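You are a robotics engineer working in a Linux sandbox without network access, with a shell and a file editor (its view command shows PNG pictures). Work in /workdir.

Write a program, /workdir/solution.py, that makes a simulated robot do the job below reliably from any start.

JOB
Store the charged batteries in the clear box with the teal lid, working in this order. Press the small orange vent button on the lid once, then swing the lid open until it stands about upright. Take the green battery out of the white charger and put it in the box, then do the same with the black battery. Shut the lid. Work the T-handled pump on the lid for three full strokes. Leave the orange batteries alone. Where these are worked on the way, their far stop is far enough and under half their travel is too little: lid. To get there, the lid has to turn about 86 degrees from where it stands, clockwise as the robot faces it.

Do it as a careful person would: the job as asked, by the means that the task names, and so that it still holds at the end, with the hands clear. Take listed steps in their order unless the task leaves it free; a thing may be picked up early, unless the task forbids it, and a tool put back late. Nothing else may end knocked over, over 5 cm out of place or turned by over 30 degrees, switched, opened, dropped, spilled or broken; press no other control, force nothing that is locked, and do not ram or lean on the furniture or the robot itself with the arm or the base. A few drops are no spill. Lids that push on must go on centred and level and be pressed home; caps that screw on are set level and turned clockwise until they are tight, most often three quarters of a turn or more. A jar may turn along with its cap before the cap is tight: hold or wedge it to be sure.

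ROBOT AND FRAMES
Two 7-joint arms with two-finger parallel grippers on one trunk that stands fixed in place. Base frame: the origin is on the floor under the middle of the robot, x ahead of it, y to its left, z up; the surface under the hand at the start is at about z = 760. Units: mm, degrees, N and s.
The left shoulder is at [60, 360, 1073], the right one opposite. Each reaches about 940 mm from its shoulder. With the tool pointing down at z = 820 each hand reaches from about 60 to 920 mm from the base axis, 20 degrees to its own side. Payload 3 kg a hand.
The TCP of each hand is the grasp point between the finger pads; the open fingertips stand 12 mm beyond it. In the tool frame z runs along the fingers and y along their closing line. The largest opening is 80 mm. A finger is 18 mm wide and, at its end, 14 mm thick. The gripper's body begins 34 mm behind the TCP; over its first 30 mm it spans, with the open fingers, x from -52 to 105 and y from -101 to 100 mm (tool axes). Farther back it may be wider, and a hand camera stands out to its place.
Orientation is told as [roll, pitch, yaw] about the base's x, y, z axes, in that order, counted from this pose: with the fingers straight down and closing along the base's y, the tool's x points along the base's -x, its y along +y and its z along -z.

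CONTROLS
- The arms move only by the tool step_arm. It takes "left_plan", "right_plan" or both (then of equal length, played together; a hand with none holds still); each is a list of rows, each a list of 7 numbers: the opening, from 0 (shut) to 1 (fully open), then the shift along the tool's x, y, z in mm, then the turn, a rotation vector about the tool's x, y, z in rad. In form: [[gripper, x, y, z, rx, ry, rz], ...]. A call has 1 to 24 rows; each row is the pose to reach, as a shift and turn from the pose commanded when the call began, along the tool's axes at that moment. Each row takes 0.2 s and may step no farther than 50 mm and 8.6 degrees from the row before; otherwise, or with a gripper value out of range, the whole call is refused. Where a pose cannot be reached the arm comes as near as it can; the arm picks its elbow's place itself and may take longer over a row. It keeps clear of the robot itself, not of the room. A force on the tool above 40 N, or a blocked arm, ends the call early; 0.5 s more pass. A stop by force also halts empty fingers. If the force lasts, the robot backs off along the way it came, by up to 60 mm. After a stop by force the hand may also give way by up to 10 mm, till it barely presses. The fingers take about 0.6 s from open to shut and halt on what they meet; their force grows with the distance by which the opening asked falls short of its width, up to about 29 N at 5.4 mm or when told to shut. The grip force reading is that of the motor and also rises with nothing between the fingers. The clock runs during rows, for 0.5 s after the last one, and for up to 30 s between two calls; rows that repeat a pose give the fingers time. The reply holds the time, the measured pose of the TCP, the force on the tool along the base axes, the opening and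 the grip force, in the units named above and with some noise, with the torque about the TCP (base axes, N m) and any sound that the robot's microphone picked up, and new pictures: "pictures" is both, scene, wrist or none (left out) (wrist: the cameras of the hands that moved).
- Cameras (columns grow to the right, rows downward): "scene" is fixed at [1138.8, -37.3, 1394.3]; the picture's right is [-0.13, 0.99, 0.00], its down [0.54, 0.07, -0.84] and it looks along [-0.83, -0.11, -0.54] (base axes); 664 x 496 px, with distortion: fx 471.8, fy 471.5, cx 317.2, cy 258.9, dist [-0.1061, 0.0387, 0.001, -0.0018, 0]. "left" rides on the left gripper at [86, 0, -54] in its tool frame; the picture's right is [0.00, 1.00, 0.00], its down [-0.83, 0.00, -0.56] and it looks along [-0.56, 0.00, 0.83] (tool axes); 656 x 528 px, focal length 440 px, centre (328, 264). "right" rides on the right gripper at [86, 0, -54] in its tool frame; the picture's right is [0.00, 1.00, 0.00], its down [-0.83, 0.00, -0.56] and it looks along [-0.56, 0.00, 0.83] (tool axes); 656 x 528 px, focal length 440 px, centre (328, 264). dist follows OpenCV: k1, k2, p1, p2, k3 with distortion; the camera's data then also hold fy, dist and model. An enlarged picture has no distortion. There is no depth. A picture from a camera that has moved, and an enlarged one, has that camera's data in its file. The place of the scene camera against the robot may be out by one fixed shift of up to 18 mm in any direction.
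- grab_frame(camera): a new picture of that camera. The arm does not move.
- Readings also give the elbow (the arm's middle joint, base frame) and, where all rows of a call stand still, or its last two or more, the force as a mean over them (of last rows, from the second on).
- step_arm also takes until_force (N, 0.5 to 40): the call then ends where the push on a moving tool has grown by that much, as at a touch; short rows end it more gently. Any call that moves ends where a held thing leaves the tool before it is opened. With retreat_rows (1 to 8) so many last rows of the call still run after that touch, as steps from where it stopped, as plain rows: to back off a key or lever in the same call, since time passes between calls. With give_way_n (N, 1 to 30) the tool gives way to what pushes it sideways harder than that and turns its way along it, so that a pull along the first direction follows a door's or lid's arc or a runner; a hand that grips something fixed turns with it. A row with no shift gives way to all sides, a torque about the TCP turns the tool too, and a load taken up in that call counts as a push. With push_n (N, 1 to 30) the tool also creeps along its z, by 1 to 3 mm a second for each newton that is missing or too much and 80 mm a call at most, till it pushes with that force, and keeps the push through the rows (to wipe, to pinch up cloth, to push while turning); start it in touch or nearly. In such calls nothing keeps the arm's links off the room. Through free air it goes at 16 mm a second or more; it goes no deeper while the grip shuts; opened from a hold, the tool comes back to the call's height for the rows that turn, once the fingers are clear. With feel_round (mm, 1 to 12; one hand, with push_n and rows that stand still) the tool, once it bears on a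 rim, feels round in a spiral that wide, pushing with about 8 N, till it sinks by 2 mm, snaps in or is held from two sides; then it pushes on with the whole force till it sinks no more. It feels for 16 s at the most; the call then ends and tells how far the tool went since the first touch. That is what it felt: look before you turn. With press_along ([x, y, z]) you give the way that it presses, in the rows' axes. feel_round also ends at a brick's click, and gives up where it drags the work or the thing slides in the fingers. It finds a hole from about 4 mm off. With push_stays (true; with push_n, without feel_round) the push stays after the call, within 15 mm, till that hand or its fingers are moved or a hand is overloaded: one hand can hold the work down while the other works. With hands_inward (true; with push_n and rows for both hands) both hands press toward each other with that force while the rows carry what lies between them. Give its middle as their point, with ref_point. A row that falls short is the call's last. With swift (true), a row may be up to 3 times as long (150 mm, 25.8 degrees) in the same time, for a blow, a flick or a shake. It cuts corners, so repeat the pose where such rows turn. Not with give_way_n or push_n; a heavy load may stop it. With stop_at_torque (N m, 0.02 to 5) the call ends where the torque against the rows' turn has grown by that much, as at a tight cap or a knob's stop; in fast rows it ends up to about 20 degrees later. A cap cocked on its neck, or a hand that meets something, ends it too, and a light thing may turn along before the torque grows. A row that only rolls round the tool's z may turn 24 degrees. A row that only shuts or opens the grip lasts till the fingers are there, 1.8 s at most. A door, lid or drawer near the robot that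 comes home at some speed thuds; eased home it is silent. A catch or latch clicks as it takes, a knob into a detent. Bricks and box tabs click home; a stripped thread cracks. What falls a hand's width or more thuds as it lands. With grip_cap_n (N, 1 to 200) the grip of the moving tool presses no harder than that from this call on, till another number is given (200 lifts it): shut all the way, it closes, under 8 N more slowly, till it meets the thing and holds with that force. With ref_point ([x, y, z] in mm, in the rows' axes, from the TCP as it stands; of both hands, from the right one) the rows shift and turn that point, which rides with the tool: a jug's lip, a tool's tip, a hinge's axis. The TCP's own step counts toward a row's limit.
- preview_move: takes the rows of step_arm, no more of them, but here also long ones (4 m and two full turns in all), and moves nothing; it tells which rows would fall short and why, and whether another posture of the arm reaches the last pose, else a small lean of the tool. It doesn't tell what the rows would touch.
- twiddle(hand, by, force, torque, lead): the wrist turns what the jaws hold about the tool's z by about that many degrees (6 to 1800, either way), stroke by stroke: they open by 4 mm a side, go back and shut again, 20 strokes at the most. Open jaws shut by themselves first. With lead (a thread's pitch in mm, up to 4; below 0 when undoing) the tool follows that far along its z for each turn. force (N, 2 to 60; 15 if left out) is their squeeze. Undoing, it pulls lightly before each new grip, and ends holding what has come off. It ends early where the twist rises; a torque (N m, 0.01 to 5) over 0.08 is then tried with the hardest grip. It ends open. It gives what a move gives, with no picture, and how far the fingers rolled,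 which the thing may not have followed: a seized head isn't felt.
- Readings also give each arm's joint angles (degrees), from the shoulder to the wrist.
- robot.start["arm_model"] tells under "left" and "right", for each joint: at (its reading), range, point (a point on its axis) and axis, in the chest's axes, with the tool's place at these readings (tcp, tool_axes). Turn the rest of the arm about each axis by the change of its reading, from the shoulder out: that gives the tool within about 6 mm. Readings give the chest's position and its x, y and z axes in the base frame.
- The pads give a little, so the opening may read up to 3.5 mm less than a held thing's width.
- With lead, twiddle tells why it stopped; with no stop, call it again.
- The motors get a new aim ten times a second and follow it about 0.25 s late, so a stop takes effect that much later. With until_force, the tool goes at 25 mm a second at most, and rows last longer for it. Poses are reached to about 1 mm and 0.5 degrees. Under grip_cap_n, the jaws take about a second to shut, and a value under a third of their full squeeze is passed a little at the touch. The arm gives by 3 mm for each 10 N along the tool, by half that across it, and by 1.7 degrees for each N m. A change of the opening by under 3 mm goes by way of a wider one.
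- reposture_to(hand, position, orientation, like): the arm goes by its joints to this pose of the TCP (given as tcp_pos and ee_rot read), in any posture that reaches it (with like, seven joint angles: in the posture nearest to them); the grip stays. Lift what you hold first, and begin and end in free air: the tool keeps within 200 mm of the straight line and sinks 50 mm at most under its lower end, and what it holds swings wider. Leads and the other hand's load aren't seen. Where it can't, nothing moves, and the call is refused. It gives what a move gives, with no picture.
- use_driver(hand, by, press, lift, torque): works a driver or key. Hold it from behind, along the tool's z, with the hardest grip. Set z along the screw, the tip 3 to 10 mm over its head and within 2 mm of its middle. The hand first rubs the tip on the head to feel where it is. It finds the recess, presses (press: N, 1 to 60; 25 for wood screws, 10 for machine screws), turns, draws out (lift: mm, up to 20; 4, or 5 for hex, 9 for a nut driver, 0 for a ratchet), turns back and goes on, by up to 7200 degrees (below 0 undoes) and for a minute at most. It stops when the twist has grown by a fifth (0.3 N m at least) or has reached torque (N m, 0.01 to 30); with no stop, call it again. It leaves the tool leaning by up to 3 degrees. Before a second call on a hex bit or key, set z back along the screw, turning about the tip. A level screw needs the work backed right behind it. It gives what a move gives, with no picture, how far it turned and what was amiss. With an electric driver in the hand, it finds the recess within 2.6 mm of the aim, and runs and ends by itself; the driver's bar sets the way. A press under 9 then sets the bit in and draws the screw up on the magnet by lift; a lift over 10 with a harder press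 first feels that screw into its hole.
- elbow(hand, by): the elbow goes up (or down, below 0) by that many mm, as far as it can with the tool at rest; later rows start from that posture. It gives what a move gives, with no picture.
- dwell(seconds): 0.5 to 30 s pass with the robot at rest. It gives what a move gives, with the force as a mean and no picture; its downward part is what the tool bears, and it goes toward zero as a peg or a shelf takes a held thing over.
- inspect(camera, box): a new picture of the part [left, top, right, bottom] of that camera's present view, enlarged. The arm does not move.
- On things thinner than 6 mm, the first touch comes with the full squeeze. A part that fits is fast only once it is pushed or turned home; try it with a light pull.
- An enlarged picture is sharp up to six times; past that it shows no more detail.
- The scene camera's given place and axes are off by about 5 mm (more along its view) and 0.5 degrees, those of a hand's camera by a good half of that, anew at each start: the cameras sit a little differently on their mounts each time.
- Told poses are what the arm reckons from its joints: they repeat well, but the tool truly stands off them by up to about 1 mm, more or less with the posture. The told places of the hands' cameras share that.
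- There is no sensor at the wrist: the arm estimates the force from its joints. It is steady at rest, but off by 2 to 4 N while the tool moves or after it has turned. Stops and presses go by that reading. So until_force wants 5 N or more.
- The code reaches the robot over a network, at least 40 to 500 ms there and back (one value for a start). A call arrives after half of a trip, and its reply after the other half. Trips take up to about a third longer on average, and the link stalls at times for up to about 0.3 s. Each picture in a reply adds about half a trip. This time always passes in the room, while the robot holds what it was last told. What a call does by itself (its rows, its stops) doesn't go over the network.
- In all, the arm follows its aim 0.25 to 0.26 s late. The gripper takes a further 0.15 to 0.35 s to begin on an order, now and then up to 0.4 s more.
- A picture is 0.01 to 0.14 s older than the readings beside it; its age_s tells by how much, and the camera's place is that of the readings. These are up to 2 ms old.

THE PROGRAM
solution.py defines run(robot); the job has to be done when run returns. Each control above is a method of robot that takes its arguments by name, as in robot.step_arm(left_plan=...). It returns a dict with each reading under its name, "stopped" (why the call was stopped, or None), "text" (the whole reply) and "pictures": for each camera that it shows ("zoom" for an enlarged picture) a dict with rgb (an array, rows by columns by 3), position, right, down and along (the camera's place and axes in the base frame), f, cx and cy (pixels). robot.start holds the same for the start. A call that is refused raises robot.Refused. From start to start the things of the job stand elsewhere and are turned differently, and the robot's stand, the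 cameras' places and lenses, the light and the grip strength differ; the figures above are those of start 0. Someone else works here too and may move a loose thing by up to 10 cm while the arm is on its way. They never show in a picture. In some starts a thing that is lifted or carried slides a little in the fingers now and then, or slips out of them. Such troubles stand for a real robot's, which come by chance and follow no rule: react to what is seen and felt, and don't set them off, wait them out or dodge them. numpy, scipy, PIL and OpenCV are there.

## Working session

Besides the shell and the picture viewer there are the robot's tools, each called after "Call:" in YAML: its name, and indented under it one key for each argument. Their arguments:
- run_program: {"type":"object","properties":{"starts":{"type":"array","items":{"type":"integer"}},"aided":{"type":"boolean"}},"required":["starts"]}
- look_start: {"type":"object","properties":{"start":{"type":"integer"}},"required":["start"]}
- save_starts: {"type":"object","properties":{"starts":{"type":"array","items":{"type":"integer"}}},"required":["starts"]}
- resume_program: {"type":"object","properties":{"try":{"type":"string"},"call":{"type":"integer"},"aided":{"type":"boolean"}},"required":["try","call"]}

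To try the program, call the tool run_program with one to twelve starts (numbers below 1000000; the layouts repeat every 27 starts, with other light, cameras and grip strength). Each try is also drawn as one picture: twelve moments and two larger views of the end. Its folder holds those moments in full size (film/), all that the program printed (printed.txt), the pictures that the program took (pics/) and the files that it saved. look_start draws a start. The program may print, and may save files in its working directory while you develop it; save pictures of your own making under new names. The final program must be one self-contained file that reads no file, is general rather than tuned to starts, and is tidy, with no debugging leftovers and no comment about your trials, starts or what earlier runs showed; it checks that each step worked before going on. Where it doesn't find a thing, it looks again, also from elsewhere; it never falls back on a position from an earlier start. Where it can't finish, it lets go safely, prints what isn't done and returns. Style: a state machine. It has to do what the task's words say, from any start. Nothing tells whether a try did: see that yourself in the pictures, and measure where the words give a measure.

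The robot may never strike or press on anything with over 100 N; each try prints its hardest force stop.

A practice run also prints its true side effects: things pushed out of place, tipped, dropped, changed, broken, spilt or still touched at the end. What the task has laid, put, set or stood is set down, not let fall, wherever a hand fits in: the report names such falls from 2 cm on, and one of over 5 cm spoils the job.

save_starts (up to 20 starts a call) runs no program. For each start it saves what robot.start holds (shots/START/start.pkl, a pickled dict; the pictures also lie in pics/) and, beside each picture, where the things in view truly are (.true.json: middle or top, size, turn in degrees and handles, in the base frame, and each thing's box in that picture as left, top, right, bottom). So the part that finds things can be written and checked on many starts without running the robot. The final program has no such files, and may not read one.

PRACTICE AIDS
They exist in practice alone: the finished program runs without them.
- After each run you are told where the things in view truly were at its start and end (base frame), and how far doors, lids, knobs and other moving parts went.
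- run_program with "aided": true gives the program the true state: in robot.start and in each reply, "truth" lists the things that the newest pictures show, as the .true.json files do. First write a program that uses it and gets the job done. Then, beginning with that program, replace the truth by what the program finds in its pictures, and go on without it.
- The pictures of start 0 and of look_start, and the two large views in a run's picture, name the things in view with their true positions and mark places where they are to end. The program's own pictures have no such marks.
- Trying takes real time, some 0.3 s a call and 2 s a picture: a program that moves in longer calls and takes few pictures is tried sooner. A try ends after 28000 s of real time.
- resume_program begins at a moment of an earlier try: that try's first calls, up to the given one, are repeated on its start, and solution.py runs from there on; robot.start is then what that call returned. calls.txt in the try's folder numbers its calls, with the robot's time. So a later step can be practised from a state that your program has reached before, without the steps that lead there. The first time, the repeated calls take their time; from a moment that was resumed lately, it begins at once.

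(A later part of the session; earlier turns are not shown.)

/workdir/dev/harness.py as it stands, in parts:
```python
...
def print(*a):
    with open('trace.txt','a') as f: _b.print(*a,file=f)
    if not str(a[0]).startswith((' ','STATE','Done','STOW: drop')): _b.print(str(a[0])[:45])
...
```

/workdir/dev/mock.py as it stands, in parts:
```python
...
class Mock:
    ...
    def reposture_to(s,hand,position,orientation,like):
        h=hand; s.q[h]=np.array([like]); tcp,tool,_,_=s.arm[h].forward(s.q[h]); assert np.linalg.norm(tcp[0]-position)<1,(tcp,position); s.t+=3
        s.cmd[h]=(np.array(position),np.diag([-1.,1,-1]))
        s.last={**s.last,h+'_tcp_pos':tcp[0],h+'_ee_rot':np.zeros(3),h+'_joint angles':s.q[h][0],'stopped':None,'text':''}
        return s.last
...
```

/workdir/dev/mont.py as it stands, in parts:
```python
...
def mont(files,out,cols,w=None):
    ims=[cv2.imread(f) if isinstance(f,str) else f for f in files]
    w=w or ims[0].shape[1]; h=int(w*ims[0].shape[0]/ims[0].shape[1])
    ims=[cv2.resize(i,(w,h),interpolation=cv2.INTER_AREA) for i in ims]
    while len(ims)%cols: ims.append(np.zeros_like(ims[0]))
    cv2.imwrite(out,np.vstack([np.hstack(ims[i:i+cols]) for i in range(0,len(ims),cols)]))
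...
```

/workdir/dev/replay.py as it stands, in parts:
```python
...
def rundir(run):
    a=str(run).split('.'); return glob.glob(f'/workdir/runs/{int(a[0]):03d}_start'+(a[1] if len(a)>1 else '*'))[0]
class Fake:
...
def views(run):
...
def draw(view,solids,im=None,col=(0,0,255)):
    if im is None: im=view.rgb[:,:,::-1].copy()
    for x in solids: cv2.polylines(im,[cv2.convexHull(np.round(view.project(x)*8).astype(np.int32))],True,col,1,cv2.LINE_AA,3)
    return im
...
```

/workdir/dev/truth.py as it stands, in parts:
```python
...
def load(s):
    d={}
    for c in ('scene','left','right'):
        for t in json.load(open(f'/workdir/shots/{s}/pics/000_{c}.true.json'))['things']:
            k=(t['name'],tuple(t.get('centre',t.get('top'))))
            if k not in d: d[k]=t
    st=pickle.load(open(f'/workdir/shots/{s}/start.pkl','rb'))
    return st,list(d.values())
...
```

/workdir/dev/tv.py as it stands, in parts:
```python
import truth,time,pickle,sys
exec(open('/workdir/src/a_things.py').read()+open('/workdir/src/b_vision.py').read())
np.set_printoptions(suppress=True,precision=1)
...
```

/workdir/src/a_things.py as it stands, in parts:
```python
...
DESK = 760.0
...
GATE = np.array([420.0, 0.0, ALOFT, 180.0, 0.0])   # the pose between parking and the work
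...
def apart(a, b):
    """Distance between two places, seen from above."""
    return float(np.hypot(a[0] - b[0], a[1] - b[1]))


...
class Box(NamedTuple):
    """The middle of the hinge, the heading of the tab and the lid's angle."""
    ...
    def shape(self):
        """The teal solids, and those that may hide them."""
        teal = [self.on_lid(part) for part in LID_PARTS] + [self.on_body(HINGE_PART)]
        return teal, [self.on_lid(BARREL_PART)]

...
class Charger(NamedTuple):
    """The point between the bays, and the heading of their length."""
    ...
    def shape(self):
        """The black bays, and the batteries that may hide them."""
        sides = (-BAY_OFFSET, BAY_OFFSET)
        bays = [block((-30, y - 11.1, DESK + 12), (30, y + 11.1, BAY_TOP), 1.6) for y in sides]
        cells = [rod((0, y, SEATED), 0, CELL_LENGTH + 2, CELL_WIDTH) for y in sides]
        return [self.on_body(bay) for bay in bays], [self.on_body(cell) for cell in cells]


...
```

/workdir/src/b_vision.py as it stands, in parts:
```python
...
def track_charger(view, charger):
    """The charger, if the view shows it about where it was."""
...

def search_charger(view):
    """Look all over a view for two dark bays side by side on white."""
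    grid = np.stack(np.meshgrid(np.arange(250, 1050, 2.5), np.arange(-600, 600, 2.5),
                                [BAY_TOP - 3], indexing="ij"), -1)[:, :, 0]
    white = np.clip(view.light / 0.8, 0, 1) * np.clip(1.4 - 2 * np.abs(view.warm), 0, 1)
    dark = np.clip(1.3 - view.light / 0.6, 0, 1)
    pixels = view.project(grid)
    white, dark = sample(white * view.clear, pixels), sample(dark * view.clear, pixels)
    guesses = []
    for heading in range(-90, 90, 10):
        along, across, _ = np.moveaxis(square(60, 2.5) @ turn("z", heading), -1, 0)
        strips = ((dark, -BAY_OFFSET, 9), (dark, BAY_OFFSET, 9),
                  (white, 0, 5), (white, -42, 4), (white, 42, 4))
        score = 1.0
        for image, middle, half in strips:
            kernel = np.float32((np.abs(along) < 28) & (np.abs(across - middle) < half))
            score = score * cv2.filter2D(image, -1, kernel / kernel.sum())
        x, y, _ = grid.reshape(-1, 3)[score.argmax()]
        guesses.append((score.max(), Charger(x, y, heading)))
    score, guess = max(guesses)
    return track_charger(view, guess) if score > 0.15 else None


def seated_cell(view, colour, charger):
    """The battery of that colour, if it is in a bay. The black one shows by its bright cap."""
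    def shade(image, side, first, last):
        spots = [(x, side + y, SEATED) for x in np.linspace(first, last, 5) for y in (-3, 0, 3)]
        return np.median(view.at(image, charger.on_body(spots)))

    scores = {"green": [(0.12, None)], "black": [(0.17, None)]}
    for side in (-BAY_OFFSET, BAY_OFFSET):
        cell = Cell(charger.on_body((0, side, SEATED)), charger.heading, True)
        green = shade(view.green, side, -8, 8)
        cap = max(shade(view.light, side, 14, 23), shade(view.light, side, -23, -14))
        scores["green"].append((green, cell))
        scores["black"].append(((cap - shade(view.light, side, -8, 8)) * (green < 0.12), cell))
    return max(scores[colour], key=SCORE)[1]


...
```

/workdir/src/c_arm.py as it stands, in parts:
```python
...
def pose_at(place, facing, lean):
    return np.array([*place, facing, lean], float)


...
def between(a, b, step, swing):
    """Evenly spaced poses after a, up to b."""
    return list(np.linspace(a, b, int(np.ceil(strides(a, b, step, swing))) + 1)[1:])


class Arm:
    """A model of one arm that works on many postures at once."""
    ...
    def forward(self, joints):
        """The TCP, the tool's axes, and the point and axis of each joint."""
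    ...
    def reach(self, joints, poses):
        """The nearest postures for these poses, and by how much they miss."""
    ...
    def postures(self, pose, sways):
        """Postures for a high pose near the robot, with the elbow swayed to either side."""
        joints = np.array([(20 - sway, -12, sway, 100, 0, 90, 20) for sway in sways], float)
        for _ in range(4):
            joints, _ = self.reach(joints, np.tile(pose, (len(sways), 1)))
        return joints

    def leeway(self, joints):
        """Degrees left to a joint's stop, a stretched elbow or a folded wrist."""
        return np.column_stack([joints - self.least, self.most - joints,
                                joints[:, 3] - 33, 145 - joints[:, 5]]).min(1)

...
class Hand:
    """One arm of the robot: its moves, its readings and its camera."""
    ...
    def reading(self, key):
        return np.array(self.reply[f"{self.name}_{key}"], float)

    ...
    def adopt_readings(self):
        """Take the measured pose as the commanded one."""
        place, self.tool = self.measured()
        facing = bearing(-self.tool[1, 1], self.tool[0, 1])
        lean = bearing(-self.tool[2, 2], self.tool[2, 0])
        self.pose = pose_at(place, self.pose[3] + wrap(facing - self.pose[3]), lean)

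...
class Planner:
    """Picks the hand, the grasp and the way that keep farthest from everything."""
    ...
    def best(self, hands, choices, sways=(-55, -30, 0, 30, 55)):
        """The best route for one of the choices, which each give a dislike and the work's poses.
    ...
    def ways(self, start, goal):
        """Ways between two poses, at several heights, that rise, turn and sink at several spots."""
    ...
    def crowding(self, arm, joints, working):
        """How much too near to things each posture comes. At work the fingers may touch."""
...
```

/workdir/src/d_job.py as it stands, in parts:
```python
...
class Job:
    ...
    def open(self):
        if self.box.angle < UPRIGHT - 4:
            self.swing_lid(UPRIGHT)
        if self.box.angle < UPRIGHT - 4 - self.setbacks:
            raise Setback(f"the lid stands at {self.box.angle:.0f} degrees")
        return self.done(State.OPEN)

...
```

```bash
cd /workdir && grep -n -B12 -A6 '#83 ' runs/012_start40/trace.txt | cut -c1-280; echo; grep -n -B8 -A14 'found no way' runs/012_start36/trace.txt | cut -c1-250; cat dev/replay.py; cat dev/pic.py
```

```text
156-      T lid [532.0, 134.0] -65.2 88.9
157-      T battery [593.0, 36.0, 771.0] -155.0 0
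158-    sight_box 0.0s [532.4 132.5 294.8  89.9]
159-Done: put the green battery in the box.
160-STATE seek
161-    find_cell 0.9s ((array([629.8, 465.6, 786. ]), np.float64(0.20092647902511485), True), array([629.7, 487.6,   0.2]))
162-STATE fetch
163-    best 0.7s left [629.8 465.6 893.  180.2   0. ] top 1270
164-    best 0.2s right [ 420.     0.  1270.   294.8    0. ] top 1270
165-  #80 t180.7 r n10 [419.2, 0.4, 1269.7] [-0.2, 0.0, 114.7] F [-1.4, 1.5, 0.7] w 25.6 0.1 [2, -10, 38, 98, 6, 89, -74]
166-  #81 t183.1 repo r [420.0, -460.2, 1269.9] [0.2, 0.0, 0.0] [8, -33, -16, 120, -9, 92, -5] [7, -33, -16, 120, -8, 92, -6]
167-  #82 t185.4 repo l [420.4, -0.4, 1270.1] [0.1, 0.3, 0.1] [59, -8, -13, 98, -1, 89, 46] [55, -8, -9, 98, -1, 89, 46]
168:  #83 t188.4 l n20 [571.2, 341.1, 1040.0] [0.5, -1.7, 0.3] F [-8.3, -1.8, -2.4] w 40.0 0.1 [38, -6, -35, 129, -5, 53, 6] stops so far: 1, the hardest at 40 N stopped in row 12 (left hand): the force on the tool passed its limit at 40 N (the reading
169-FETCH: stopped in row 12 (left hand): the force on the tool passed its limit at 40 N (the readings are from after the stop); the commanded pose is now the measured one
170-STATE recover
171-  #84 t189.9 l n5 [572.9, 340.4, 1081.5] [0.0, -0.9, 0.3] F [-1.3, -1.6, -2.8] w 40.0 0.1 [38, -8, -34, 125, -5, 61, 6] stops so far: 1, the hardest at 40 N
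172-    best 0.5s left [ 567.2   57.2 1100.   264.8   12. ] top 1100
173-  #85 t193.8 l n14 [567.4, 56.0, 1102.9] [0.8, 12.1, 84.6] F [-3.3, -1.5, -2.6] w 80.0 0.1 [45, 4, -18, 109, 14, 62, 105] stops so far: 1, the hardest at 40 N
174-STATE locate

59-  #27 t73.2 r n16 until_force=6 [739.0, -108.0, 796.2] [-0.1, -11.9, -179.7] F [0.4, -1.0, 3.1] w 20.9 0.1 [-136, -68, 138, 62, 43, 75, -178] stopped in row 15 (right hand): the force on the tool changed by as much as was asked; the
60-  #28 t74.8 r n2 grip_cap_n=200 [739.1, -108.0, 796.3] [-0.1, -11.9, -179.7] F [0.5, -0.6, 3.5] w 12.2 30.8 [-136, -68, 138, 62, 43, 75, -178]
61-  #29 t76.7 r n6 [738.7, -108.0, 810.8] [-0.1, -11.9, -179.7] F [0.1, 0.4, 0.8] w 12.2 30.8 [-136, -66, 138, 63, 43, 76, -178]
62-  #30 t78.4 r n5 [738.7, -108.6, 893.1] [0.0, -12.3, 179.8] F [0.5, -0.3, -0.5] w 12.2 30.4 [-135, -60, 134, 62, 41, 83, -176]
63-    best 0.5s right [748.5  12.4 905.  235.6 -15. ] top 1270
64-    best 0.2s right [ 420.     0.  1270.   359.9    0. ] top 1270
65-  #31 t82.9 r n15 [497.1, -78.6, 1101.1] [0.1, -8.5, 180.0] F [0.3, -0.1, 0.7] w 12.2 31.1 [-76, 5, 109, 114, 0, 74, -146]
66-  #32 t86.4 r n14 [420.9, 1.2, 1270.2] [0.1, -0.1, 179.8] F [1.0, -0.4, -1.9] w 12.2 30.5 [-75, 13, 128, 98, -10, 90, -126]
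67:STOW: it found no way there; nothing moved
68-STATE recover
69-STATE locate
70-  #33 grab_frame {'camera': 'right'}
71-      T lid [457.0, -75.0] -27.3 89.3
72-      T battery [425.0, 1.0, 1260.0] -91.0 12
73-  #34 grab_frame {'camera': 'scene'}
74-      T lid [457.0, -75.0] -27.3 89.3
75-    locate 3.5s (array([463.5, -69.7, 333.7,  89.2]), array([ 742.3, -130.1,   -0. ]))
76-    best 0.6s right [742.3 -71.5 905.  332.2 -15. ] top 1270
77-  #35 t95.0 r n15 [538.9, -105.3, 1100.3] [0.0, -15.2, 152.2] F [0.4, -0.5, -0.1] w 12.2 31.1 [-86, -11, 106, 108, 21, 80, -139]
78-  #36 t98.5 r n14 [743.1, -70.9, 904.2] [0.0, -15.1, 152.2] F [-0.5, -0.1, 0.7] w 12.2 31.0 [-136, -63, 133, 56, 50, 87, -148]
79-  #37 t100.9 r n8 [742.2, -71.0, 800.1] [0.0, -15.1, 152.2] F [-2.3, -1.0, 1.1] w 12.2 31.2 [-137, -71, 135, 55, 54, 80, -150]
80-  #38 t102.2 r n2 grip_cap_n=200 [742.2, -71.0, 800.0] [0.0, -15.1, 152.2] F [-2.5, 0.1, 0.8] w 33.5 0.0 [-137, -71, 135, 55, 54, 80, -150]
81-  #39 t103.8 r n4 [742.0, -70.9, 905.2] [0.0, -15.0, 152.2] F [-0.7, 0.8, 0.4] w 33.5 0.0 [-136, -62, 134, 56, 49, 87, -148]
import sys,pickle,glob,time; sys.path.insert(0,'/workdir/dev')
exec(''.join(open('/workdir/src/'+f).read() for f in('a_things.py','b_vision.py','c_arm.py','d_job.py')))
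from mont import mont
np.set_printoptions(suppress=True,precision=1,linewidth=200)
def rundir(run):
    a=str(run).split('.'); return glob.glob(f'/workdir/runs/{int(a[0]):03d}_start'+(a[1] if len(a)>1 else '*'))[0]
class Fake:
    def grab_frame(s,camera): return s.r
def views(run):
    "yields call number, camera, view (with .rgb), true box, true batteries"
    L=pickle.load(open(rundir(run)+'/log.pkl','rb')); f=Fake(); f.start=L[0][2]; H={h:Hand(f,h) for h in('left','right')}
    for n,(name,kw,r) in enumerate(L):
        if 'left_tcp_pos' in r:
            for h in H.values(): h.reply=r; h.view=None
        if name!='grab_frame': continue
        c=kw['camera']; f.r=r; v=View(r['pictures'][c]) if c=='scene' else H[c].look(); v.rgb=r['pictures'][c]['rgb']; v.hand=H.get(c); v.pic=r['pictures'][c]
        T=r.get('truth') or []; l=[t for t in T if t['name']=='lid']; B=None
        if l:
            l=l[0]; u=np.subtract(l['handles'][0],l['pivot']); hd=np.degrees(np.arctan2(u[1],u[0]) if l['now']<30 else np.arctan2(l['axis'][0],-l['axis'][1])); B=Box(*l['pivot'][:2],hd,l['now'])
        yield n,c,v,B,[t for t in T if t['name']=='rechargeable battery']
def draw(view,solids,im=None,col=(0,0,255)):
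    if im is None: im=view.rgb[:,:,::-1].copy()
    for x in solids: cv2.polylines(im,[cv2.convexHull(np.round(view.project(x)*8).astype(np.int32))],True,col,1,cv2.LINE_AA,3)
    return im
if __name__=='__main__':
    ims=[]
    for n,c,v,B,bats in views(sys.argv[1]):
        if len(sys.argv)>2 and str(n) not in sys.argv[2:]: continue
        im=v.rgb[:,:,::-1].copy()
        if B and c!='scene':
            vals,m,s=fit_outline(v,v.teal,lambda x:Box(*x).shape(),B,(6,6,4,.01),(14,8,4,3)); e=vals-B
            print(n,c,'err uv',(np.r_[e[:2],0]@turn('z',B.heading))[:2],e[2:],round(m,2),round(s,2)); draw(v,Box(*vals).shape()[0],im)
        cv2.putText(im,str(n),(5,25),0,1,(0,0,255),2); ims.append(im)
    mont(ims,'/tmp/m.jpg',3 if len(ims)<10 else 5,656 if len(ims)<10 else 400)
exec(open('/workdir/dev/replay.py').read().split("if __name__")[0])
ims=[]
for a in sys.argv[1:]:
  run,ns=a.split(':'); L=pickle.load(open(rundir(run)+'/log.pkl','rb'))
  for n in ns.split(','):
    im=list(L[int(n)][2]['pictures'].values())[0]['rgb'][:,:,::-1].copy(); cv2.putText(im,run+' '+n,(5,25),0,1,(0,0,255),2); ims.append(im)
mont(ims,'/tmp/m.jpg',min(4,len(ims)),490)
```

```bash
cd /workdir && grep -n '#7[6-9] ' runs/012_start40/trace.txt | cut -c1-200; head -58 runs/012_start36/trace.txt | grep -v '^      T' | cut -c1-190 | sed 's/F \[[^]]*\]//'; cat > dev/t1.py <<'E'
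exec(open('/workdir/dev/replay.py').read().split("if __name__")[0])
for n,c,v,B,bats in views('12.40'):
    if n==79:
        ch=search_charger(v); print(ch, v.place); im=draw(v,ch.shape()[0]); cv2.imwrite('/tmp/m.jpg',cv2.resize(im,None,fx=1.5,fy=1.5)); break
E
python3 dev/t1.py
```

```text
152:  #76 t172.1 r n15 until_force=8.0 [588.8, 43.5, 815.3] [-0.1, -9.8, 114.8] F [-0.2, 0.8, 0.4] w 12.4 26.3 [7, 45, 31, 101, -18, 38, -69]
153:  #77 t173.5 r n2 grip_cap_n=200 [588.8, 43.5, 815.4] [-0.1, -9.8, 114.8] F [-0.2, 1.1, 0.5] w 25.6 0.0 [7, 45, 31, 101, -18, 38, -69]
154:  #78 t175.7 r n8 [587.9, 42.8, 1018.3] [-0.1, 0.1, 114.7] F [-1.1, 1.0, -0.7] w 25.6 0.1 [7, 27, 35, 94, -17, 63, -66]
155:  #79 grab_frame {'camera': 'right'}
STATE prepare
  #1 t5.7 l n12 [419.7, 459.9, 1269.6] [0.1, -0.1, 0.1]  w 79.9 0.0 [10, -34, -17, 120, -9, 92, -4]
  #2 t7.8 r n7 [419.6, -460.3, 1269.6] [0.0, 0.0, 0.0]  w 79.9 0.0 [-1, -32, -9, 120, -5, 91, -10]
STATE locate
  #3 grab_frame {'camera': 'scene'}
    locate 1.0s (array([463.6, -71.3, 331.8,   0. ]), array([ 743. , -130.3,   -0.1]))
STATE vent
    best 1.3s right [ 619.7 -154.9  965.   331.8  -10. ] top 1270
    best 0.7s right [595.1 -90.7 975.  331.8 -18. ] top 1270
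  #4 t14.0 repo r [420.1, 0.3, 1269.8] [-0.1, 0.1, 0.0] [-29, -20, 60, 97, 18, 92, 30] [-27, -19, 59, 98, 16, 92, 31]
  #5 t17.7 r n15 [489.8, -36.3, 1010.2] [0.1, -7.3, 61.0]  w 0.0 23.8 [-30, -1, 66, 130, 6, 43, -28]
  #6 t21.4 r n15 [594.5, -90.9, 975.0] [-0.1, -18.1, 151.9]  w 0.0 23.8 [-29, 36, 61, 103, -17, 68, -114]
  #7 grab_frame {'camera': 'right'}
    sight_box 0.0s [456.7 -74.  332.1   0. ]
  #8 t22.8 r n2 [587.8, -92.6, 974.6] [-0.1, -18.0, 151.9]  w 0.0 24.5 [-30, 35, 61, 105, -16, 67, -114]
  #9 t29.1 r n16 until_force=16 [588.3, -92.5, 876.4] [0.0, -18.0, 151.9]  w 0.0 24.7 [-25, 43, 54, 107, -24, 58, -112] heard: click stopped in row 16 (right hand): the for
Done: press the vent button.
  #10 t30.7 r n4 [588.0, -92.1, 974.4] [-0.1, -18.1, 152.4]  w 0.0 24.2 [-30, 35, 62, 105, -17, 68, -114]
  #11 grab_frame {'camera': 'right'}
    sight_box 0.0s [457.1 -74.  332.3   0. ]
STATE open
    best 1.3s right [ 613.8 -156.4  965.   332.3    0. ] top 1100
  #12 t35.9 r n14 [613.5, -156.4, 964.0] [-0.1, -0.1, 152.4]  w 68.0 0.0 [-103, -27, 118, 115, 29, 54, -152]
  #13 grab_frame {'camera': 'right'}
    sight_box 0.0s [456.8 -74.2 332.5   0. ]
  #14 t37.3 r n2 [613.4, -156.4, 964.2] [-0.1, -0.1, 152.9]  w 68.0 0.0 [-103, -27, 119, 115, 29, 54, -152]
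  #15 t43.8 r n17 until_force=8.0 [613.6, -156.1, 852.3] [-0.1, -0.1, 152.8]  w 68.0 0.1 [-112, -38, 130, 116, 42, 45, -159]
  #16 t46.3 r n2 grip_cap_n=10 [613.5, -156.2, 852.4] [-0.1, -0.1, 152.8]  w 50.0 9.2 [-112, -38, 130, 116, 42, 45, -159]
  #17 t51.8 r n24 [472.5, -83.3, 1029.9] [0.0, 9.5, 152.6]  w 50.0 9.1 [-38, -25, 71, 134, 21, 50, -133]
  #18 t55.0 r n12 [457.7, -75.2, 1030.8] [0.0, 9.9, 152.5]  w 50.0 8.7 [-34, -27, 70, 135, 22, 51, -132]
  #19 t56.5 r n2 grip_cap_n=200 [457.7, -75.2, 1030.8] [0.0, 9.9, 152.5]  w 79.9 0.0 [-34, -27, 70, 135, 22, 51, -132]
  #20 t58.0 r n4 [457.2, -75.2, 1090.5] [0.0, 9.9, 152.5]  w 79.9 0.1 [-30, -31, 62, 130, 21, 60, -133]
  #21 grab_frame {'camera': 'right'}
    sight_box 0.0s [454.5 -73.7 332.4  88.8]
Done: open the lid.
STATE seek
    find_cell 1.1s (None, array([ 743. , -130.3,   -0.1]))
  #22 grab_frame {'camera': 'scene'}
    find_cell 0.0s ((array([ 743.1, -108.2,  786. ]), np.float64(-0.1934388487979109), True), array([ 743. , -130.2,   -0.2]))
STATE fetch
    best 0.6s right [ 743.1 -108.2  893.   359.8  -12. ] top 1091
  #23 t64.6 r n18 [742.5, -108.3, 891.9] [-0.1, -12.0, 179.8]  w 40.0 0.2 [-136, -60, 136, 61, 40, 83, -176]
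  #24 grab_frame {'camera': 'right'}
    find_cell 0.0s ((array([ 739. , -108.3,  786. ]), np.float64(-0.05774001422599866), True), array([ 739. , -130.3,   -0.1]))
  #25 t66.0 r n2 [738.3, -108.1, 893.0] [-0.1, -11.9, -179.6]  w 40.0 0.1 [-135, -59, 136, 63, 40, 82, -177]
  #26 t67.3 r n1 [738.4, -108.1, 892.6] [-0.1, -11.9, -179.6]  w 20.9 0.1 [-135, -59, 136, 63, 40, 82, -177]
Charger(x=np.float64(629.7499794953325), y=np.float64(487.5706001904893), heading=np.float64(0.20092647902511485)) [ 626.7  -32.4 1070.4]
```

View /tmp/m.jpg

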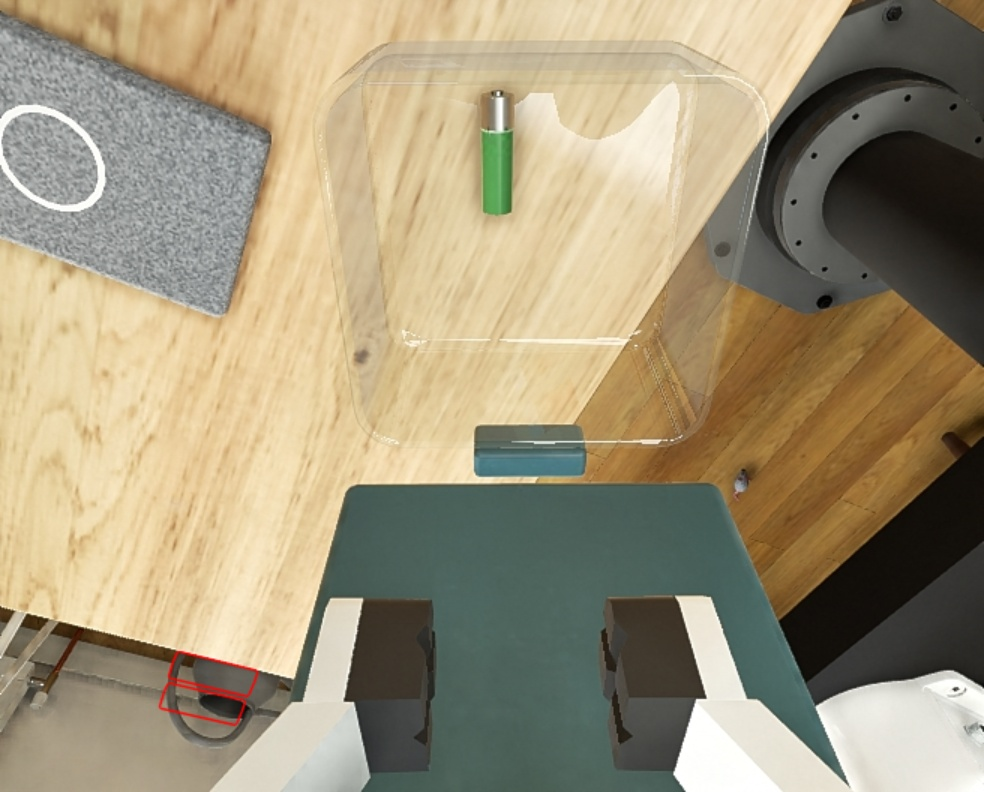

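```bash
cd /workdir && ls runs | tr '\n' ' '; cat > dev/t2.py <<'E'
exec(open('/workdir/dev/replay.py').read().split("if __name__")[0])
import multiprocessing as mp,os,inspect
src=open('/workdir/src/b_vision.py').read(); i=src.index('def search_charger'); j=src.index('def seated_cell')
exec(src[i:j].replace('def search_charger','def raw').replace('return track_charger(view, guess) if score > 0.15 else None','return score, guess, track_charger(view, guess)'))
def work(d):
    run=f"{int(d[-len(d.split('/')[-1]):][:3])}.{d.split('start')[1]}"; R=[]
    L=pickle.load(open(d+'/log.pkl','rb')); T=L[0][2].get('truth')
    if not T: return R
    c=[t['centre'] for t in T if t['name']=='rechargeable battery' and t['centre'][2]>780]
    if len(c)<2: return R
    C=np.mean(c,0); del L
    for n,cam,v,B,bats in views(run):
        if n>130: break
        s,g,t=raw(v); R.append((run,n,cam,round(float(s),3),apart(g,C)<30,t is not None,round(apart(v.place,g)/(v.place[2]-DESK),2),round(float(np.linalg.norm(v.place-(*g[:2],DESK))))))
    return R
if __name__=='__main__':
    cv2.setNumThreads(1)
    D=[d for d in sorted(glob.glob('/workdir/runs/0*')) if os.path.exists(d+'/log.pkl') and int(d.split('/')[-1][:3])>=8]
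    R=sum(mp.Pool(2).map(work,D,1),[]); pickle.dump(R,open('/tmp/ch.pkl','wb')); print(len(R))
E
export OMP_NUM_THREADS=1 OPENBLAS_NUM_THREADS=1; time timeout 570 python3 dev/t2.py
```

```text
002_start0 003_start0 004_start0 005_start0 006_start0 007_start1 007_start11 007_start6 008_start12 008_start16 008_start3 008_start4 008_start6 008_start8 009_start12 009_start14 009_start15 009_start16 009_start2 009_start4 009_start5 009_start7 009_start8 010_start10 010_start13 010_start17 010_start18 010_start19 010_start9 011_start0 011_start11 011_start14 011_start15 011_start18 011_start2 011_start3 011_start5 011_start7 011_start8 012_start28 012_start31 012_start32 012_start33 012_start34 012_start36 012_start37 012_start39 012_start40 012_start43 829
real	8m8.169s
user	14m50.911s
sys	0m3.604s
```

```bash
cd /workdir && python3 - <<'E'
import pickle,numpy as np
R=pickle.load(open('/tmp/ch.pkl','rb'))
for cam in('scene','hand'):
    S=[r for r in R if (r[2]=='scene')==(cam=='scene')]
    t=np.array([r[3] for r in S if r[4] and r[5]]); print(cam,'true tracked',len(t),np.percentile(t,[0,1,5,10,25,50]).round(2))
    t=np.array([r[3] for r in S if r[4] and not r[5]]); print(cam,'true untracked',len(t),len(t) and np.percentile(t,[0,50,100]).round(2))
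    f=sorted([r for r in S if not r[4]],key=lambda r:-r[3]); print(' false',len(f),[(r[3],r[6]) for r in f[:10]])
    print(' false tracked',[(r[0],r[1],r[3],r[6],r[7]) for r in f if r[5]][:10])
print(sorted([(r[3],r[6],r[7]) for r in R if r[4] and r[5]])[:15])
print('scene steep',np.percentile([r[6] for r in R if r[2]=='scene' and r[4]],[0,50,100]))
E
cat > dev/t3.py <<'E'
exec(open('/workdir/dev/replay.py').read().split("if __name__")[0])
import os
out=[]
for d in sorted(glob.glob('/workdir/runs/01[12]*')):
    L=pickle.load(open(d+'/log.pkl','rb')); A={h:Arm(L[0][2],h) for h in('left','right')}; last=L[0][2]
    def ev(h,a,b,tag):
        p=A[h].forward(np.linspace(a,b,40))[0]; line=np.linspace(p[0],p[-1],400)
        out.append((round(min(p[0,2],p[-1,2])-p[:,2].min()),round(np.linalg.norm(p[:,None]-line,axis=2).min(1).max()),d[-11:],h[0],np.int32(a).tolist(),np.int32(b).tolist(),tag))
    for n,(name,kw,r) in enumerate(L):
        if name=='reposture_to': h=kw['hand']; ev(h,last[h+'_joint angles'],r[h+'_joint angles'],round(r['clock']-last['clock'],1))
        if 'left_tcp_pos' in r: last=r
    if d.endswith('36'):
        for q in A['right'].postures(GATE,(-55,-30,0,30,55)): ev('right',np.array([-75.,13,128,98,-10,90,-126]),q,'REF')
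for o in sorted(out,reverse=True)[:12]: print(o)
print()
for o in sorted(out,key=lambda o:-o[1])[:8]: print(o)
E
timeout 400 python3 dev/t3.py
```

```text
scene true tracked 160 [0.3  0.32 0.34 0.39 0.42 0.51]
scene true untracked 0 0
 false 5 [(0.657, np.float64(1.03)), (0.655, np.float64(1.03)), (0.047, np.float64(0.92)), (0.044, np.float64(0.84)), (0.042, np.float64(0.92))]
 false tracked []
hand true tracked 275 [0.05 0.23 0.37 0.43 0.52 0.62]
hand true untracked 40 [0.1  0.19 0.59]
 false 349 [(0.287, np.float64(1.93)), (0.201, np.float64(1.9)), (0.169, np.float64(1.66)), (0.167, np.float64(1.76)), (0.164, np.float64(1.67)), (0.164, np.float64(2.02)), (0.16, np.float64(1.67)), (0.159, np.float64(1.65)), (0.156, np.float64(0.67)), (0.155, np.float64(0.81))]
 false tracked [('9.16', 86, 0.169, np.float64(1.66), 602), ('9.16', 73, 0.16, np.float64(1.67), 603), ('12.40', 79, 0.159, np.float64(1.65), 599), ('12.31', 77, 0.155, np.float64(0.81), 403), ('8.16', 78, 0.153, np.float64(1.66), 600), ('9.4', 84, 0.139, np.float64(0.83), 403), ('8.4', 59, 0.135, np.float64(0.84), 404), ('9.4', 51, 0.13, np.float64(0.85), 408), ('11.15', 88, 0.124, np.float64(1.16), 393), ('11.15', 94, 0.108, np.float64(0.83), 406)]
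[(0.052, np.float64(0.63), 297), (0.112, np.float64(1.29), 416), (0.208, np.float64(0.77), 474), (0.236, np.float64(0.63), 281), (0.241, np.float64(0.58), 478), (0.261, np.float64(0.62), 415), (0.264, np.float64(0.75), 292), (0.265, np.float64(0.93), 565), (0.273, np.float64(0.52), 282), (0.277, np.float64(0.45), 424), (0.29, np.float64(0.52), 239), (0.305, np.float64(0.27), 939), (0.314, np.float64(0.27), 939), (0.319, np.float64(0.59), 481), (0.329, np.float64(0.11), 417)]
scene steep [0.27 0.51 1.1 ]
(193, 199, '011_start11', 'r', [-31, 53, 119, 94, -48, 109, -174], [7, -33, -16, 120, -8, 92, -6], 5.9)
(176, 189, '012_start28', 'r', [-38, 43, 116, 96, -39, 102, -152], [55, -8, -10, 98, -1, 89, 46], 5.5)
(166, 177, '012_start33', 'l', [-46, 34, 115, 97, -31, 97, -146], [78, -9, -29, 98, -4, 89, 48], 5.9)
(154, 164, '012_start36', 'r', [-47, 32, 115, 96, -28, 97, -101], [76, -9, -28, 98, -4, 89, 48], 5.4)
(144, 163, '012_start31', 'l', [-51, 28, 115, 97, -25, 95, -135], [7, -33, -16, 120, -8, 92, -6], 4.6)
(138, 174, '/011_start5', 'l', [145, 24, -116, 97, 22, 93, -135], [7, -33, -16, 120, -9, 92, -6], 4.9)
(126, 141, '011_start11', 'l', [143, 26, -116, 97, 23, 94, 26], [-26, -19, 59, 98, 16, 92, 32], 6.2)
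(85, 89, '012_start36', 'r', [-75, 13, 128, 98, -10, 90, -126], [82, -10, -33, 98, -5, 89, 49], 'REF')
(83, 87, '012_start36', 'r', [-75, 13, 128, 98, -10, 90, -126], [59, -8, -13, 98, -1, 89, 46], 'REF')
(77, 80, '012_start36', 'r', [-75, 13, 128, 98, -10, 90, -126], [28, -8, 14, 98, 2, 89, 43], 'REF')
(75, 78, '012_start28', 'l', [-80, 13, 132, 99, -10, 90, -49], [-3, -11, 42, 98, 7, 90, 38], 3.3)
(72, 74, '012_start36', 'r', [-75, 13, 128, 98, -10, 90, -126], [-29, -20, 60, 97, 18, 92, 30], 'REF')

(193, 199, '011_start11', 'r', [-31, 53, 119, 94, -48, 109, -174], [7, -33, -16, 120, -8, 92, -6], 5.9)
(176, 189, '012_start28', 'r', [-38, 43, 116, 96, -39, 102, -152], [55, -8, -10, 98, -1, 89, 46], 5.5)
(166, 177, '012_start33', 'l', [-46, 34, 115, 97, -31, 97, -146], [78, -9, -29, 98, -4, 89, 48], 5.9)
(138, 174, '/011_start5', 'l', [145, 24, -116, 97, 22, 93, -135], [7, -33, -16, 120, -9, 92, -6], 4.9)
(154, 164, '012_start36', 'r', [-47, 32, 115, 96, -28, 97, -101], [76, -9, -28, 98, -4, 89, 48], 5.4)
(144, 163, '012_start31', 'l', [-51, 28, 115, 97, -25, 95, -135], [7, -33, -16, 120, -8, 92, -6], 4.6)
(0, 144, '/011_start3', 'l', [-62, -57, 59, 93, 51, 113, 94], [7, -33, -16, 120, -8, 92, -6], 3.2)
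(126, 141, '011_start11', 'l', [143, 26, -116, 97, 23, 94, 26], [-26, -19, 59, 98, 16, 92, 32], 6.2)
```

```bash
cd /workdir && python3 - <<'E'
import pickle
R=pickle.load(open('/tmp/ch.pkl','rb')); print([r for r in R if r[2]=='scene' and not r[4]])
E
sed -n 30,37p runs/012_start36/calls.txt | cut -c1-200
cat > solution.py <<'E'
import numpy as np
def run(robot):
    q=np.array(robot.start['right_joint angles']); print(q)
    def go(p,like):
        try:
            r=robot.reposture_to(hand='right',position=p,orientation=[0,0,0],like=[float(x) for x in like]); print('ok',np.round(like),r['clock'],r['right_joint angles'],r['right_width']); return True
        except robot.Refused as e: print('refused',np.round(like),e)
    G=[420,0,1270]
    for goal in ([82,-10,-33,98,-5,89,49],):
        for k in range(2):
            if go(G,goal): return
        for share in (.5,.25,0):
            if go(G,q+(np.array(goal)-q)*share): go(G,goal); return
E
```

```text
[('8.16', 3, 'scene', 0.657, False, False, np.float64(1.03), 1329), ('8.3', 3, 'scene', 0.042, False, False, np.float64(0.92), 987), ('9.16', 3, 'scene', 0.655, False, False, np.float64(1.03), 1329), ('11.3', 3, 'scene', 0.047, False, False, np.float64(0.92), 986), ('11.3', 125, 'scene', 0.044, False, False, np.float64(0.84), 947)]
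30 78.4 s step_arm
31 82.9 s step_arm
32 86.4 s step_arm
33 86.9 s grab_frame
34 89.0 s grab_frame
35 95.0 s step_arm
36 98.5 s step_arm
37 100.9 s step_arm
```

Call:
resume_program:
  try: "012_start36"
  call: 32

```text
start 36: the program ran to its end; ended at 93 s after 1 calls; force stops 0; side effects: cell is still touched; picture: runs/013_start36/film.png
truly, at the start (base frame, mm): vent key middle [590.0, -93.0, 862.0], slid to -0.0 (shut 0.0, open 2.0); lid middle [535.0, -115.0, 857.0], turned to -0.0 degrees (shut 0.0, open 90.0); rechargeable battery middle [740.0, -108.0, 786.0], turned -90.0 degrees; rechargeable battery middle [740.0, -152.0, 786.0], turned -90.0 degrees; pump handle middle [523.0, -109.0, 932.0], slid to -0.0 (shut 0.0, open 40.0); desk fan vanes middle [725.0, -491.0, 1025.0], turned to 0.0 degrees (shut 0.0, open 180.0); desk fan middle [765.0, -501.0, 959.0], turned -105.0 degrees; rechargeable battery middle [540.0, -310.0, 767.0], turned -90.0 degrees
truly, at the end (base frame, mm): vent key middle [471.0, -32.0, 979.0], slid to -0.0 (shut 0.0, open 2.0); lid middle [455.0, -74.0, 940.0], turned to 89.3 degrees (shut 0.0, open 90.0); rechargeable battery middle [416.0, 0.0, 1261.0], turned 90.0 degrees; vacuum box top [530.0, -113.0, 764.0], turned 63.0 degrees; rechargeable battery middle [740.0, -152.0, 786.0], turned -90.0 degrees; pump handle middle [388.0, -39.0, 928.0], slid to -0.0 (shut 0.0, open 40.0)
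truly, parts that move: vent key slides from 0 (shut) to 2 (open) mm: -0 at the start, -0 to 1.8 on the way, -0 at the end; lid turns from 0 (shut) to 90 (open) degrees: -0 at the start, -0 to 89.3 on the way, 89.3 at the end; pump handle slides from 0 (shut) to 40 (open) mm: -0 at the start, -0 to -0 on the way, -0 at the end; desk fan vanes turns from 0 (shut) to 180 (open) degrees: 0 at the start, 0 to 0 on the way, 0 at the end; desk fan speed dial turns from 0 (shut) to 120 (open) degrees: 0 at the start, 0 to 0 on the way, 0 at the end
[ -75.    13.9  128.1   98.   -10.9   90.8 -126.1]
ok [ 82 -10 -33  98  -5  89  49] 92.8 [77.7, -9.7, -29.3, 98.8, -4.8, 89.6, 48.8] 12.2
```

```bash
cd /workdir && cat > dev/t1.py <<'E'
exec(open('/workdir/dev/t2.py').read().split("def work")[0])
ims=[]
for run in('9.16','11.3'):
  for n,c,v,B,bats in views(run):
    s,ch,t=raw(v); print(s,ch, v.place); ims.append(draw(v,ch.shape()[0])); break
mont(ims,'/tmp/m.jpg',2,800)
E
python3 dev/t1.py
```

```text
0.6551316 Charger(x=np.float64(1047.5), y=np.float64(40.0), heading=-90) [ 788.5  959.  1684.7]
0.04703003 Charger(x=np.float64(827.5), y=np.float64(-67.5), heading=10) [ 320.4 -501.  1486.5]
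```

View /tmp/m.jpg

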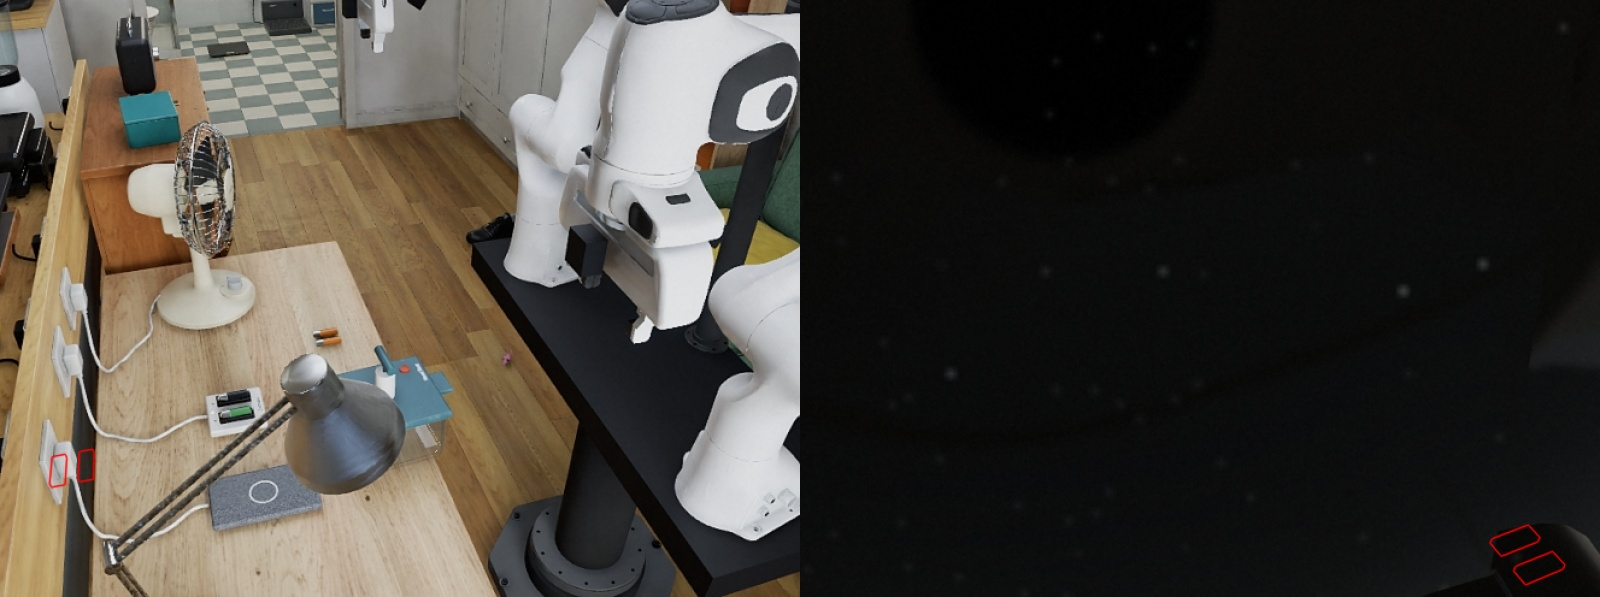

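```bash
cd /workdir && cat > dev/t4.py <<'E'
exec(open('/workdir/dev/replay.py').read().split("if __name__")[0])
L=pickle.load(open(rundir('12.36')+'/log.pkl','rb')); f=Fake(); f.start=L[0][2]; h=Hand(f,'right'); h.reply=L[30][2]; h.pose=np.array([738,-108,893,360,-12.]); h.adopt_readings()
P=Planner(Box(454.5,-73.7,332.4,88.8),Charger(739,-130.3,0),13.5,True)
r=P.best([h],{0:(0,[pose_at((748.5,12.4,z),235.6,-15) for z in(905,800)])}); print(r.joints)
L=pickle.load(open(rundir('12.43')+'/log.pkl','rb')); f=Fake(); f.start=L[0][2]; h=Hand(f,'right'); h.reply=L[89][2]; h.pose=np.array([738,-108,893,269,-12.]); h.adopt_readings()
P=Planner(Box(624,105.1,185.2,89.8),Charger(791,-29,0),80,False); goal=pose_at(GATE[:3],269,0)
for way in P.ways(h.pose,goal)[-1:]:
    q=h.reading('joint angles')[None]; print(np.array(way))
    for p in sum([between(a,b,30,12) for a,b in zip(way,way[1:])],[]):
        q,m=h.arm.reach(q,p[None]); print(p,q[0],m,h.arm.leeway(q),P.crowding(h.arm,q,np.array([False])))
print(h.arm.least,h.arm.most)
E
python3 dev/t4.py
```

```text
[-29.5 -21.   60.9  98.   18.2  92.4  30.5]
[[ 777.6  -16.  1100.8  269.   -15. ]
 [ 420.     0.  1100.8  269.   -15. ]
 [ 420.     0.  1100.8  269.   -15. ]
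 [ 420.     0.  1100.8  269.     0. ]
 [ 420.     0.  1100.8  269.     0. ]
 [ 420.     0.  1270.   269.     0. ]]
[ 747.8  -14.7 1100.8  269.   -15. ] [  7.4  41.2  26.7  60.4  -4.3  74.4 -60.8] [42.3] [27.4] [0.]
[ 718.   -13.3 1100.8  269.   -15. ] [  5.6  35.2  28.   70.3  -2.7  70.4 -60.2] [0.1] [37.3] [0.]
[ 688.2  -12.  1100.8  269.   -15. ] [  3.6  29.   29.3  80.1  -0.8  66.5 -59.9] [0.] [47.1] [0.]
[ 658.4  -10.7 1100.8  269.   -15. ] [  2.1  23.5  30.5  88.4   1.3  63.3 -59.8] [0.] [55.4] [0.]
[ 628.6   -9.3 1100.8  269.   -15. ] [  0.9  18.3  31.7  95.7   3.7  60.8 -59.9] [0.] [62.7] [0.]
[ 598.8   -8.  1100.8  269.   -15. ] [ -0.   13.2  32.9 102.1   6.4  58.7 -60.3] [0.] [69.1] [0.]
[ 569.    -6.7 1100.8  269.   -15. ] [ -0.6   8.2  34.  108.    9.3  57.  -60.8] [0.] [66.] [0.]
[ 539.2   -5.3 1100.8  269.   -15. ] [ -0.8   3.3  34.9 113.4  12.6  55.8 -61.4] [0.] [60.6] [0.]
[ 509.4   -4.  1100.8  269.   -15. ] [ -0.5  -1.6  35.6 118.3  15.9  55.1 -62.1] [0.] [55.7] [0.]
[ 479.6   -2.7 1100.8  269.   -15. ] [  0.2  -6.5  36.1 122.9  19.4  54.7 -62.7] [0.] [51.1] [0.]
[ 449.8   -1.3 1100.8  269.   -15. ] [  1.4 -11.4  36.4 127.   22.7  54.6 -63.1] [0.] [47.] [0.]
[ 420.     0.  1100.8  269.   -15. ] [  3.1 -16.1  36.6 130.9  25.8  54.9 -63.3] [0.] [43.1] [0.]
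[ 420.     0.  1100.8  269.    -7.5] [  1.1 -13.9  39.9 127.1  16.8  59.7 -56.6] [0.] [46.9] [0.]
[ 420.     0.  1100.8  269.     0. ] [ -0.5 -10.8  43.2 123.    8.1  65.2 -50.3] [0.] [51.] [0.]
[ 420.    0. 1129.  269.    0.] [ -0.5 -12.1  42.5 119.8   8.7  69.4 -50.8] [0.] [54.2] [0.]
[ 420.     0.  1157.2  269.     0. ] [ -0.6 -12.9  41.9 116.3   8.9  73.5 -51. ] [0.] [57.7] [0.]
[ 420.     0.  1185.4  269.     0. ] [ -0.8 -13.2  41.4 112.5   8.9  77.6 -51.1] [0.] [61.5] [0.]
[ 420.     0.  1213.6  269.     0. ] [ -1.  -13.   41.1 108.2   8.6  81.7 -50.9] [0.] [63.3] [0.]
[ 420.     0.  1241.8  269.     0. ] [ -1.2 -12.4  41.  103.6   8.1  85.9 -50.5] [0.] [59.1] [0.]
[ 420.    0. 1270.  269.    0.] [ -1.4 -11.3  41.1  98.5   7.4  90.  -49.9] [0.] [55.] [0.]
[-164.  -99. -164.    6. -164.  -33. -209.] [164.  99. 164. 174. 164. 179. 119.]
```

```bash
cd /workdir && sed -i 's/\[82,-10,-33,98,-5,89,49\]/[-29.5,-21,60.9,98,18.2,92.4,30.5]/' solution.py && grep -c 60.9 solution.py
```

```text
1
```

Call:
resume_program:
  try: "012_start36"
  call: 32

```text
start 36: the program ran to its end; ended at 88 s after 5 calls; force stops 0; side effects: cell is still touched; picture: runs/014_start36/film.png
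truly, at the start (base frame, mm): vent key middle [590.0, -93.0, 862.0], slid to -0.0 (shut 0.0, open 2.0); lid middle [535.0, -115.0, 857.0], turned to -0.0 degrees (shut 0.0, open 90.0); rechargeable battery middle [740.0, -108.0, 786.0], turned -90.0 degrees; rechargeable battery middle [740.0, -152.0, 786.0], turned -90.0 degrees; pump handle middle [523.0, -109.0, 932.0], slid to -0.0 (shut 0.0, open 40.0); desk fan vanes middle [725.0, -491.0, 1025.0], turned to 0.0 degrees (shut 0.0, open 180.0); desk fan middle [765.0, -501.0, 959.0], turned -105.0 degrees; rechargeable battery middle [540.0, -310.0, 767.0], turned -90.0 degrees
truly, at the end (base frame, mm): vent key middle [471.0, -32.0, 979.0], slid to -0.0 (shut 0.0, open 2.0); lid middle [455.0, -74.0, 940.0], turned to 89.3 degrees (shut 0.0, open 90.0); rechargeable battery middle [425.0, 1.0, 1260.0], turned -91.0 degrees; vacuum box top [530.0, -113.0, 764.0], turned 63.0 degrees; rechargeable battery middle [740.0, -152.0, 786.0], turned -90.0 degrees; pump handle middle [388.0, -39.0, 928.0], slid to -0.0 (shut 0.0, open 40.0)
truly, parts that move: vent key slides from 0 (shut) to 2 (open) mm: -0 at the start, -0 to -0 on the way, -0 at the end; lid turns from 0 (shut) to 90 (open) degrees: -0 at the start, -0 to 89.3 on the way, 89.3 at the end; pump handle slides from 0 (shut) to 40 (open) mm: -0 at the start, -0 to -0 on the way, -0 at the end; desk fan vanes turns from 0 (shut) to 180 (open) degrees: 0 at the start, 0 to 0 on the way, 0 at the end
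[ -75.    13.9  128.1   98.   -10.9   90.8 -126.1]
refused [-30. -21.  61.  98.  18.  92.  30.] it found no way there; nothing moved
refused [-30. -21.  61.  98.  18.  92.  30.] it found no way there; nothing moved
refused [-52.  -4.  94.  98.   4.  92. -48.] it found no way there; nothing moved
refused [-64.   5. 111.  98.  -4.  91. -87.] it found no way there; nothing moved
refused [ -75.   14.  128.   98.  -11.   91. -126.] it found no way there; nothing moved
```

```bash
cd /workdir && for s in 31 37 33; do echo == $s; grep -v '^  #[0-9]* t\|T lid\|STATE\|best' runs/012_start$s/trace.txt | grep -B7 'not where it was\|does not stay' | cut -c1-130; done
```

```text
== 31
  #96 grab_frame {'camera': 'right'}
      T battery [615.0, -4.0, 779.0] 128.0 0
      T charger [688.0, -180.0, 772.0] -90.0 0
    locate 2.5s (array([453.2, -66.1, 268.9,  89.7]), array([ 688. , -181.5,   -0.1]))
    find_cell 0.9s ((array([626.9,   9.6, 768. ]), np.int64(222), False), array([ 688. , -181.5,   -0.1]))
  #101 grab_frame {'camera': 'right'}
    find_cell 1.7s (None, array([ 688. , -181.5,   -0.1]))
FETCH: the battery is not where it was
== 37
    find_cell 2.1s (None, array([ 790.6, -126.2,   -0.2]))
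  #121 grab_frame {'camera': 'scene'}
    find_cell 0.0s (None, array([ 794.5, -131.2,    0.1]))
  #123 grab_frame {'camera': 'right'}
    find_cell 0.6s ((array([ 795.5, -106.2,  786. ]), np.int64(303), False), array([ 788.6, -127.7,   -0.2]))
  #127 grab_frame {'camera': 'right'}
    find_cell 0.6s (None, array([ 788.9, -129.1,   -0.1]))
FETCH: the battery is not where it was
--
    find_cell 0.6s ((array([ 795.5, -106.2,  786. ]), np.int64(303), False), array([ 788.5, -126.9,   -0.2]))
  #138 grab_frame {'camera': 'right'}
    find_cell 0.6s ((array([ 783.5, -145.2,  786. ]), np.int64(39), False), array([ 789.5, -128.8,   -0.2]))
  #140 grab_frame {'camera': 'right'}
    find_cell 0.7s ((array([ 798.5, -105.2,  786. ]), np.int64(297), False), array([ 790.2, -127.5,   -0.3]))
  #142 grab_frame {'camera': 'right'}
    find_cell 0.7s (None, array([ 789. , -128.8,   -0.2]))
FETCH: the battery is not where it was
== 33
    find_cell 0.6s ((array([782.5, -41.6, 786. ]), np.int64(45), False), array([790.9, -29.5,   0.2]))
  #109 grab_frame {'camera': 'right'}
    find_cell 0.7s ((array([778.5, -51.6, 786. ]), np.int64(54), False), array([791.1, -30.1,  -0.1]))
  #111 grab_frame {'camera': 'right'}
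    find_cell 0.6s ((array([782.5, -41.6, 786. ]), np.int64(45), False), array([790.7, -29.7,   0. ]))
  #113 grab_frame {'camera': 'right'}
    find_cell 0.6s ((array([778.5, -51.6, 786. ]), np.int64(54), False), array([791.2, -29.9,  -0.2]))
FETCH: the thing does not stay where it was seen
```

```bash
cd /workdir && python3 dev/pic.py 12.31:101 12.37:127,142,138 12.33:109,111 12.43:75,80
```

```text
(no output)
```

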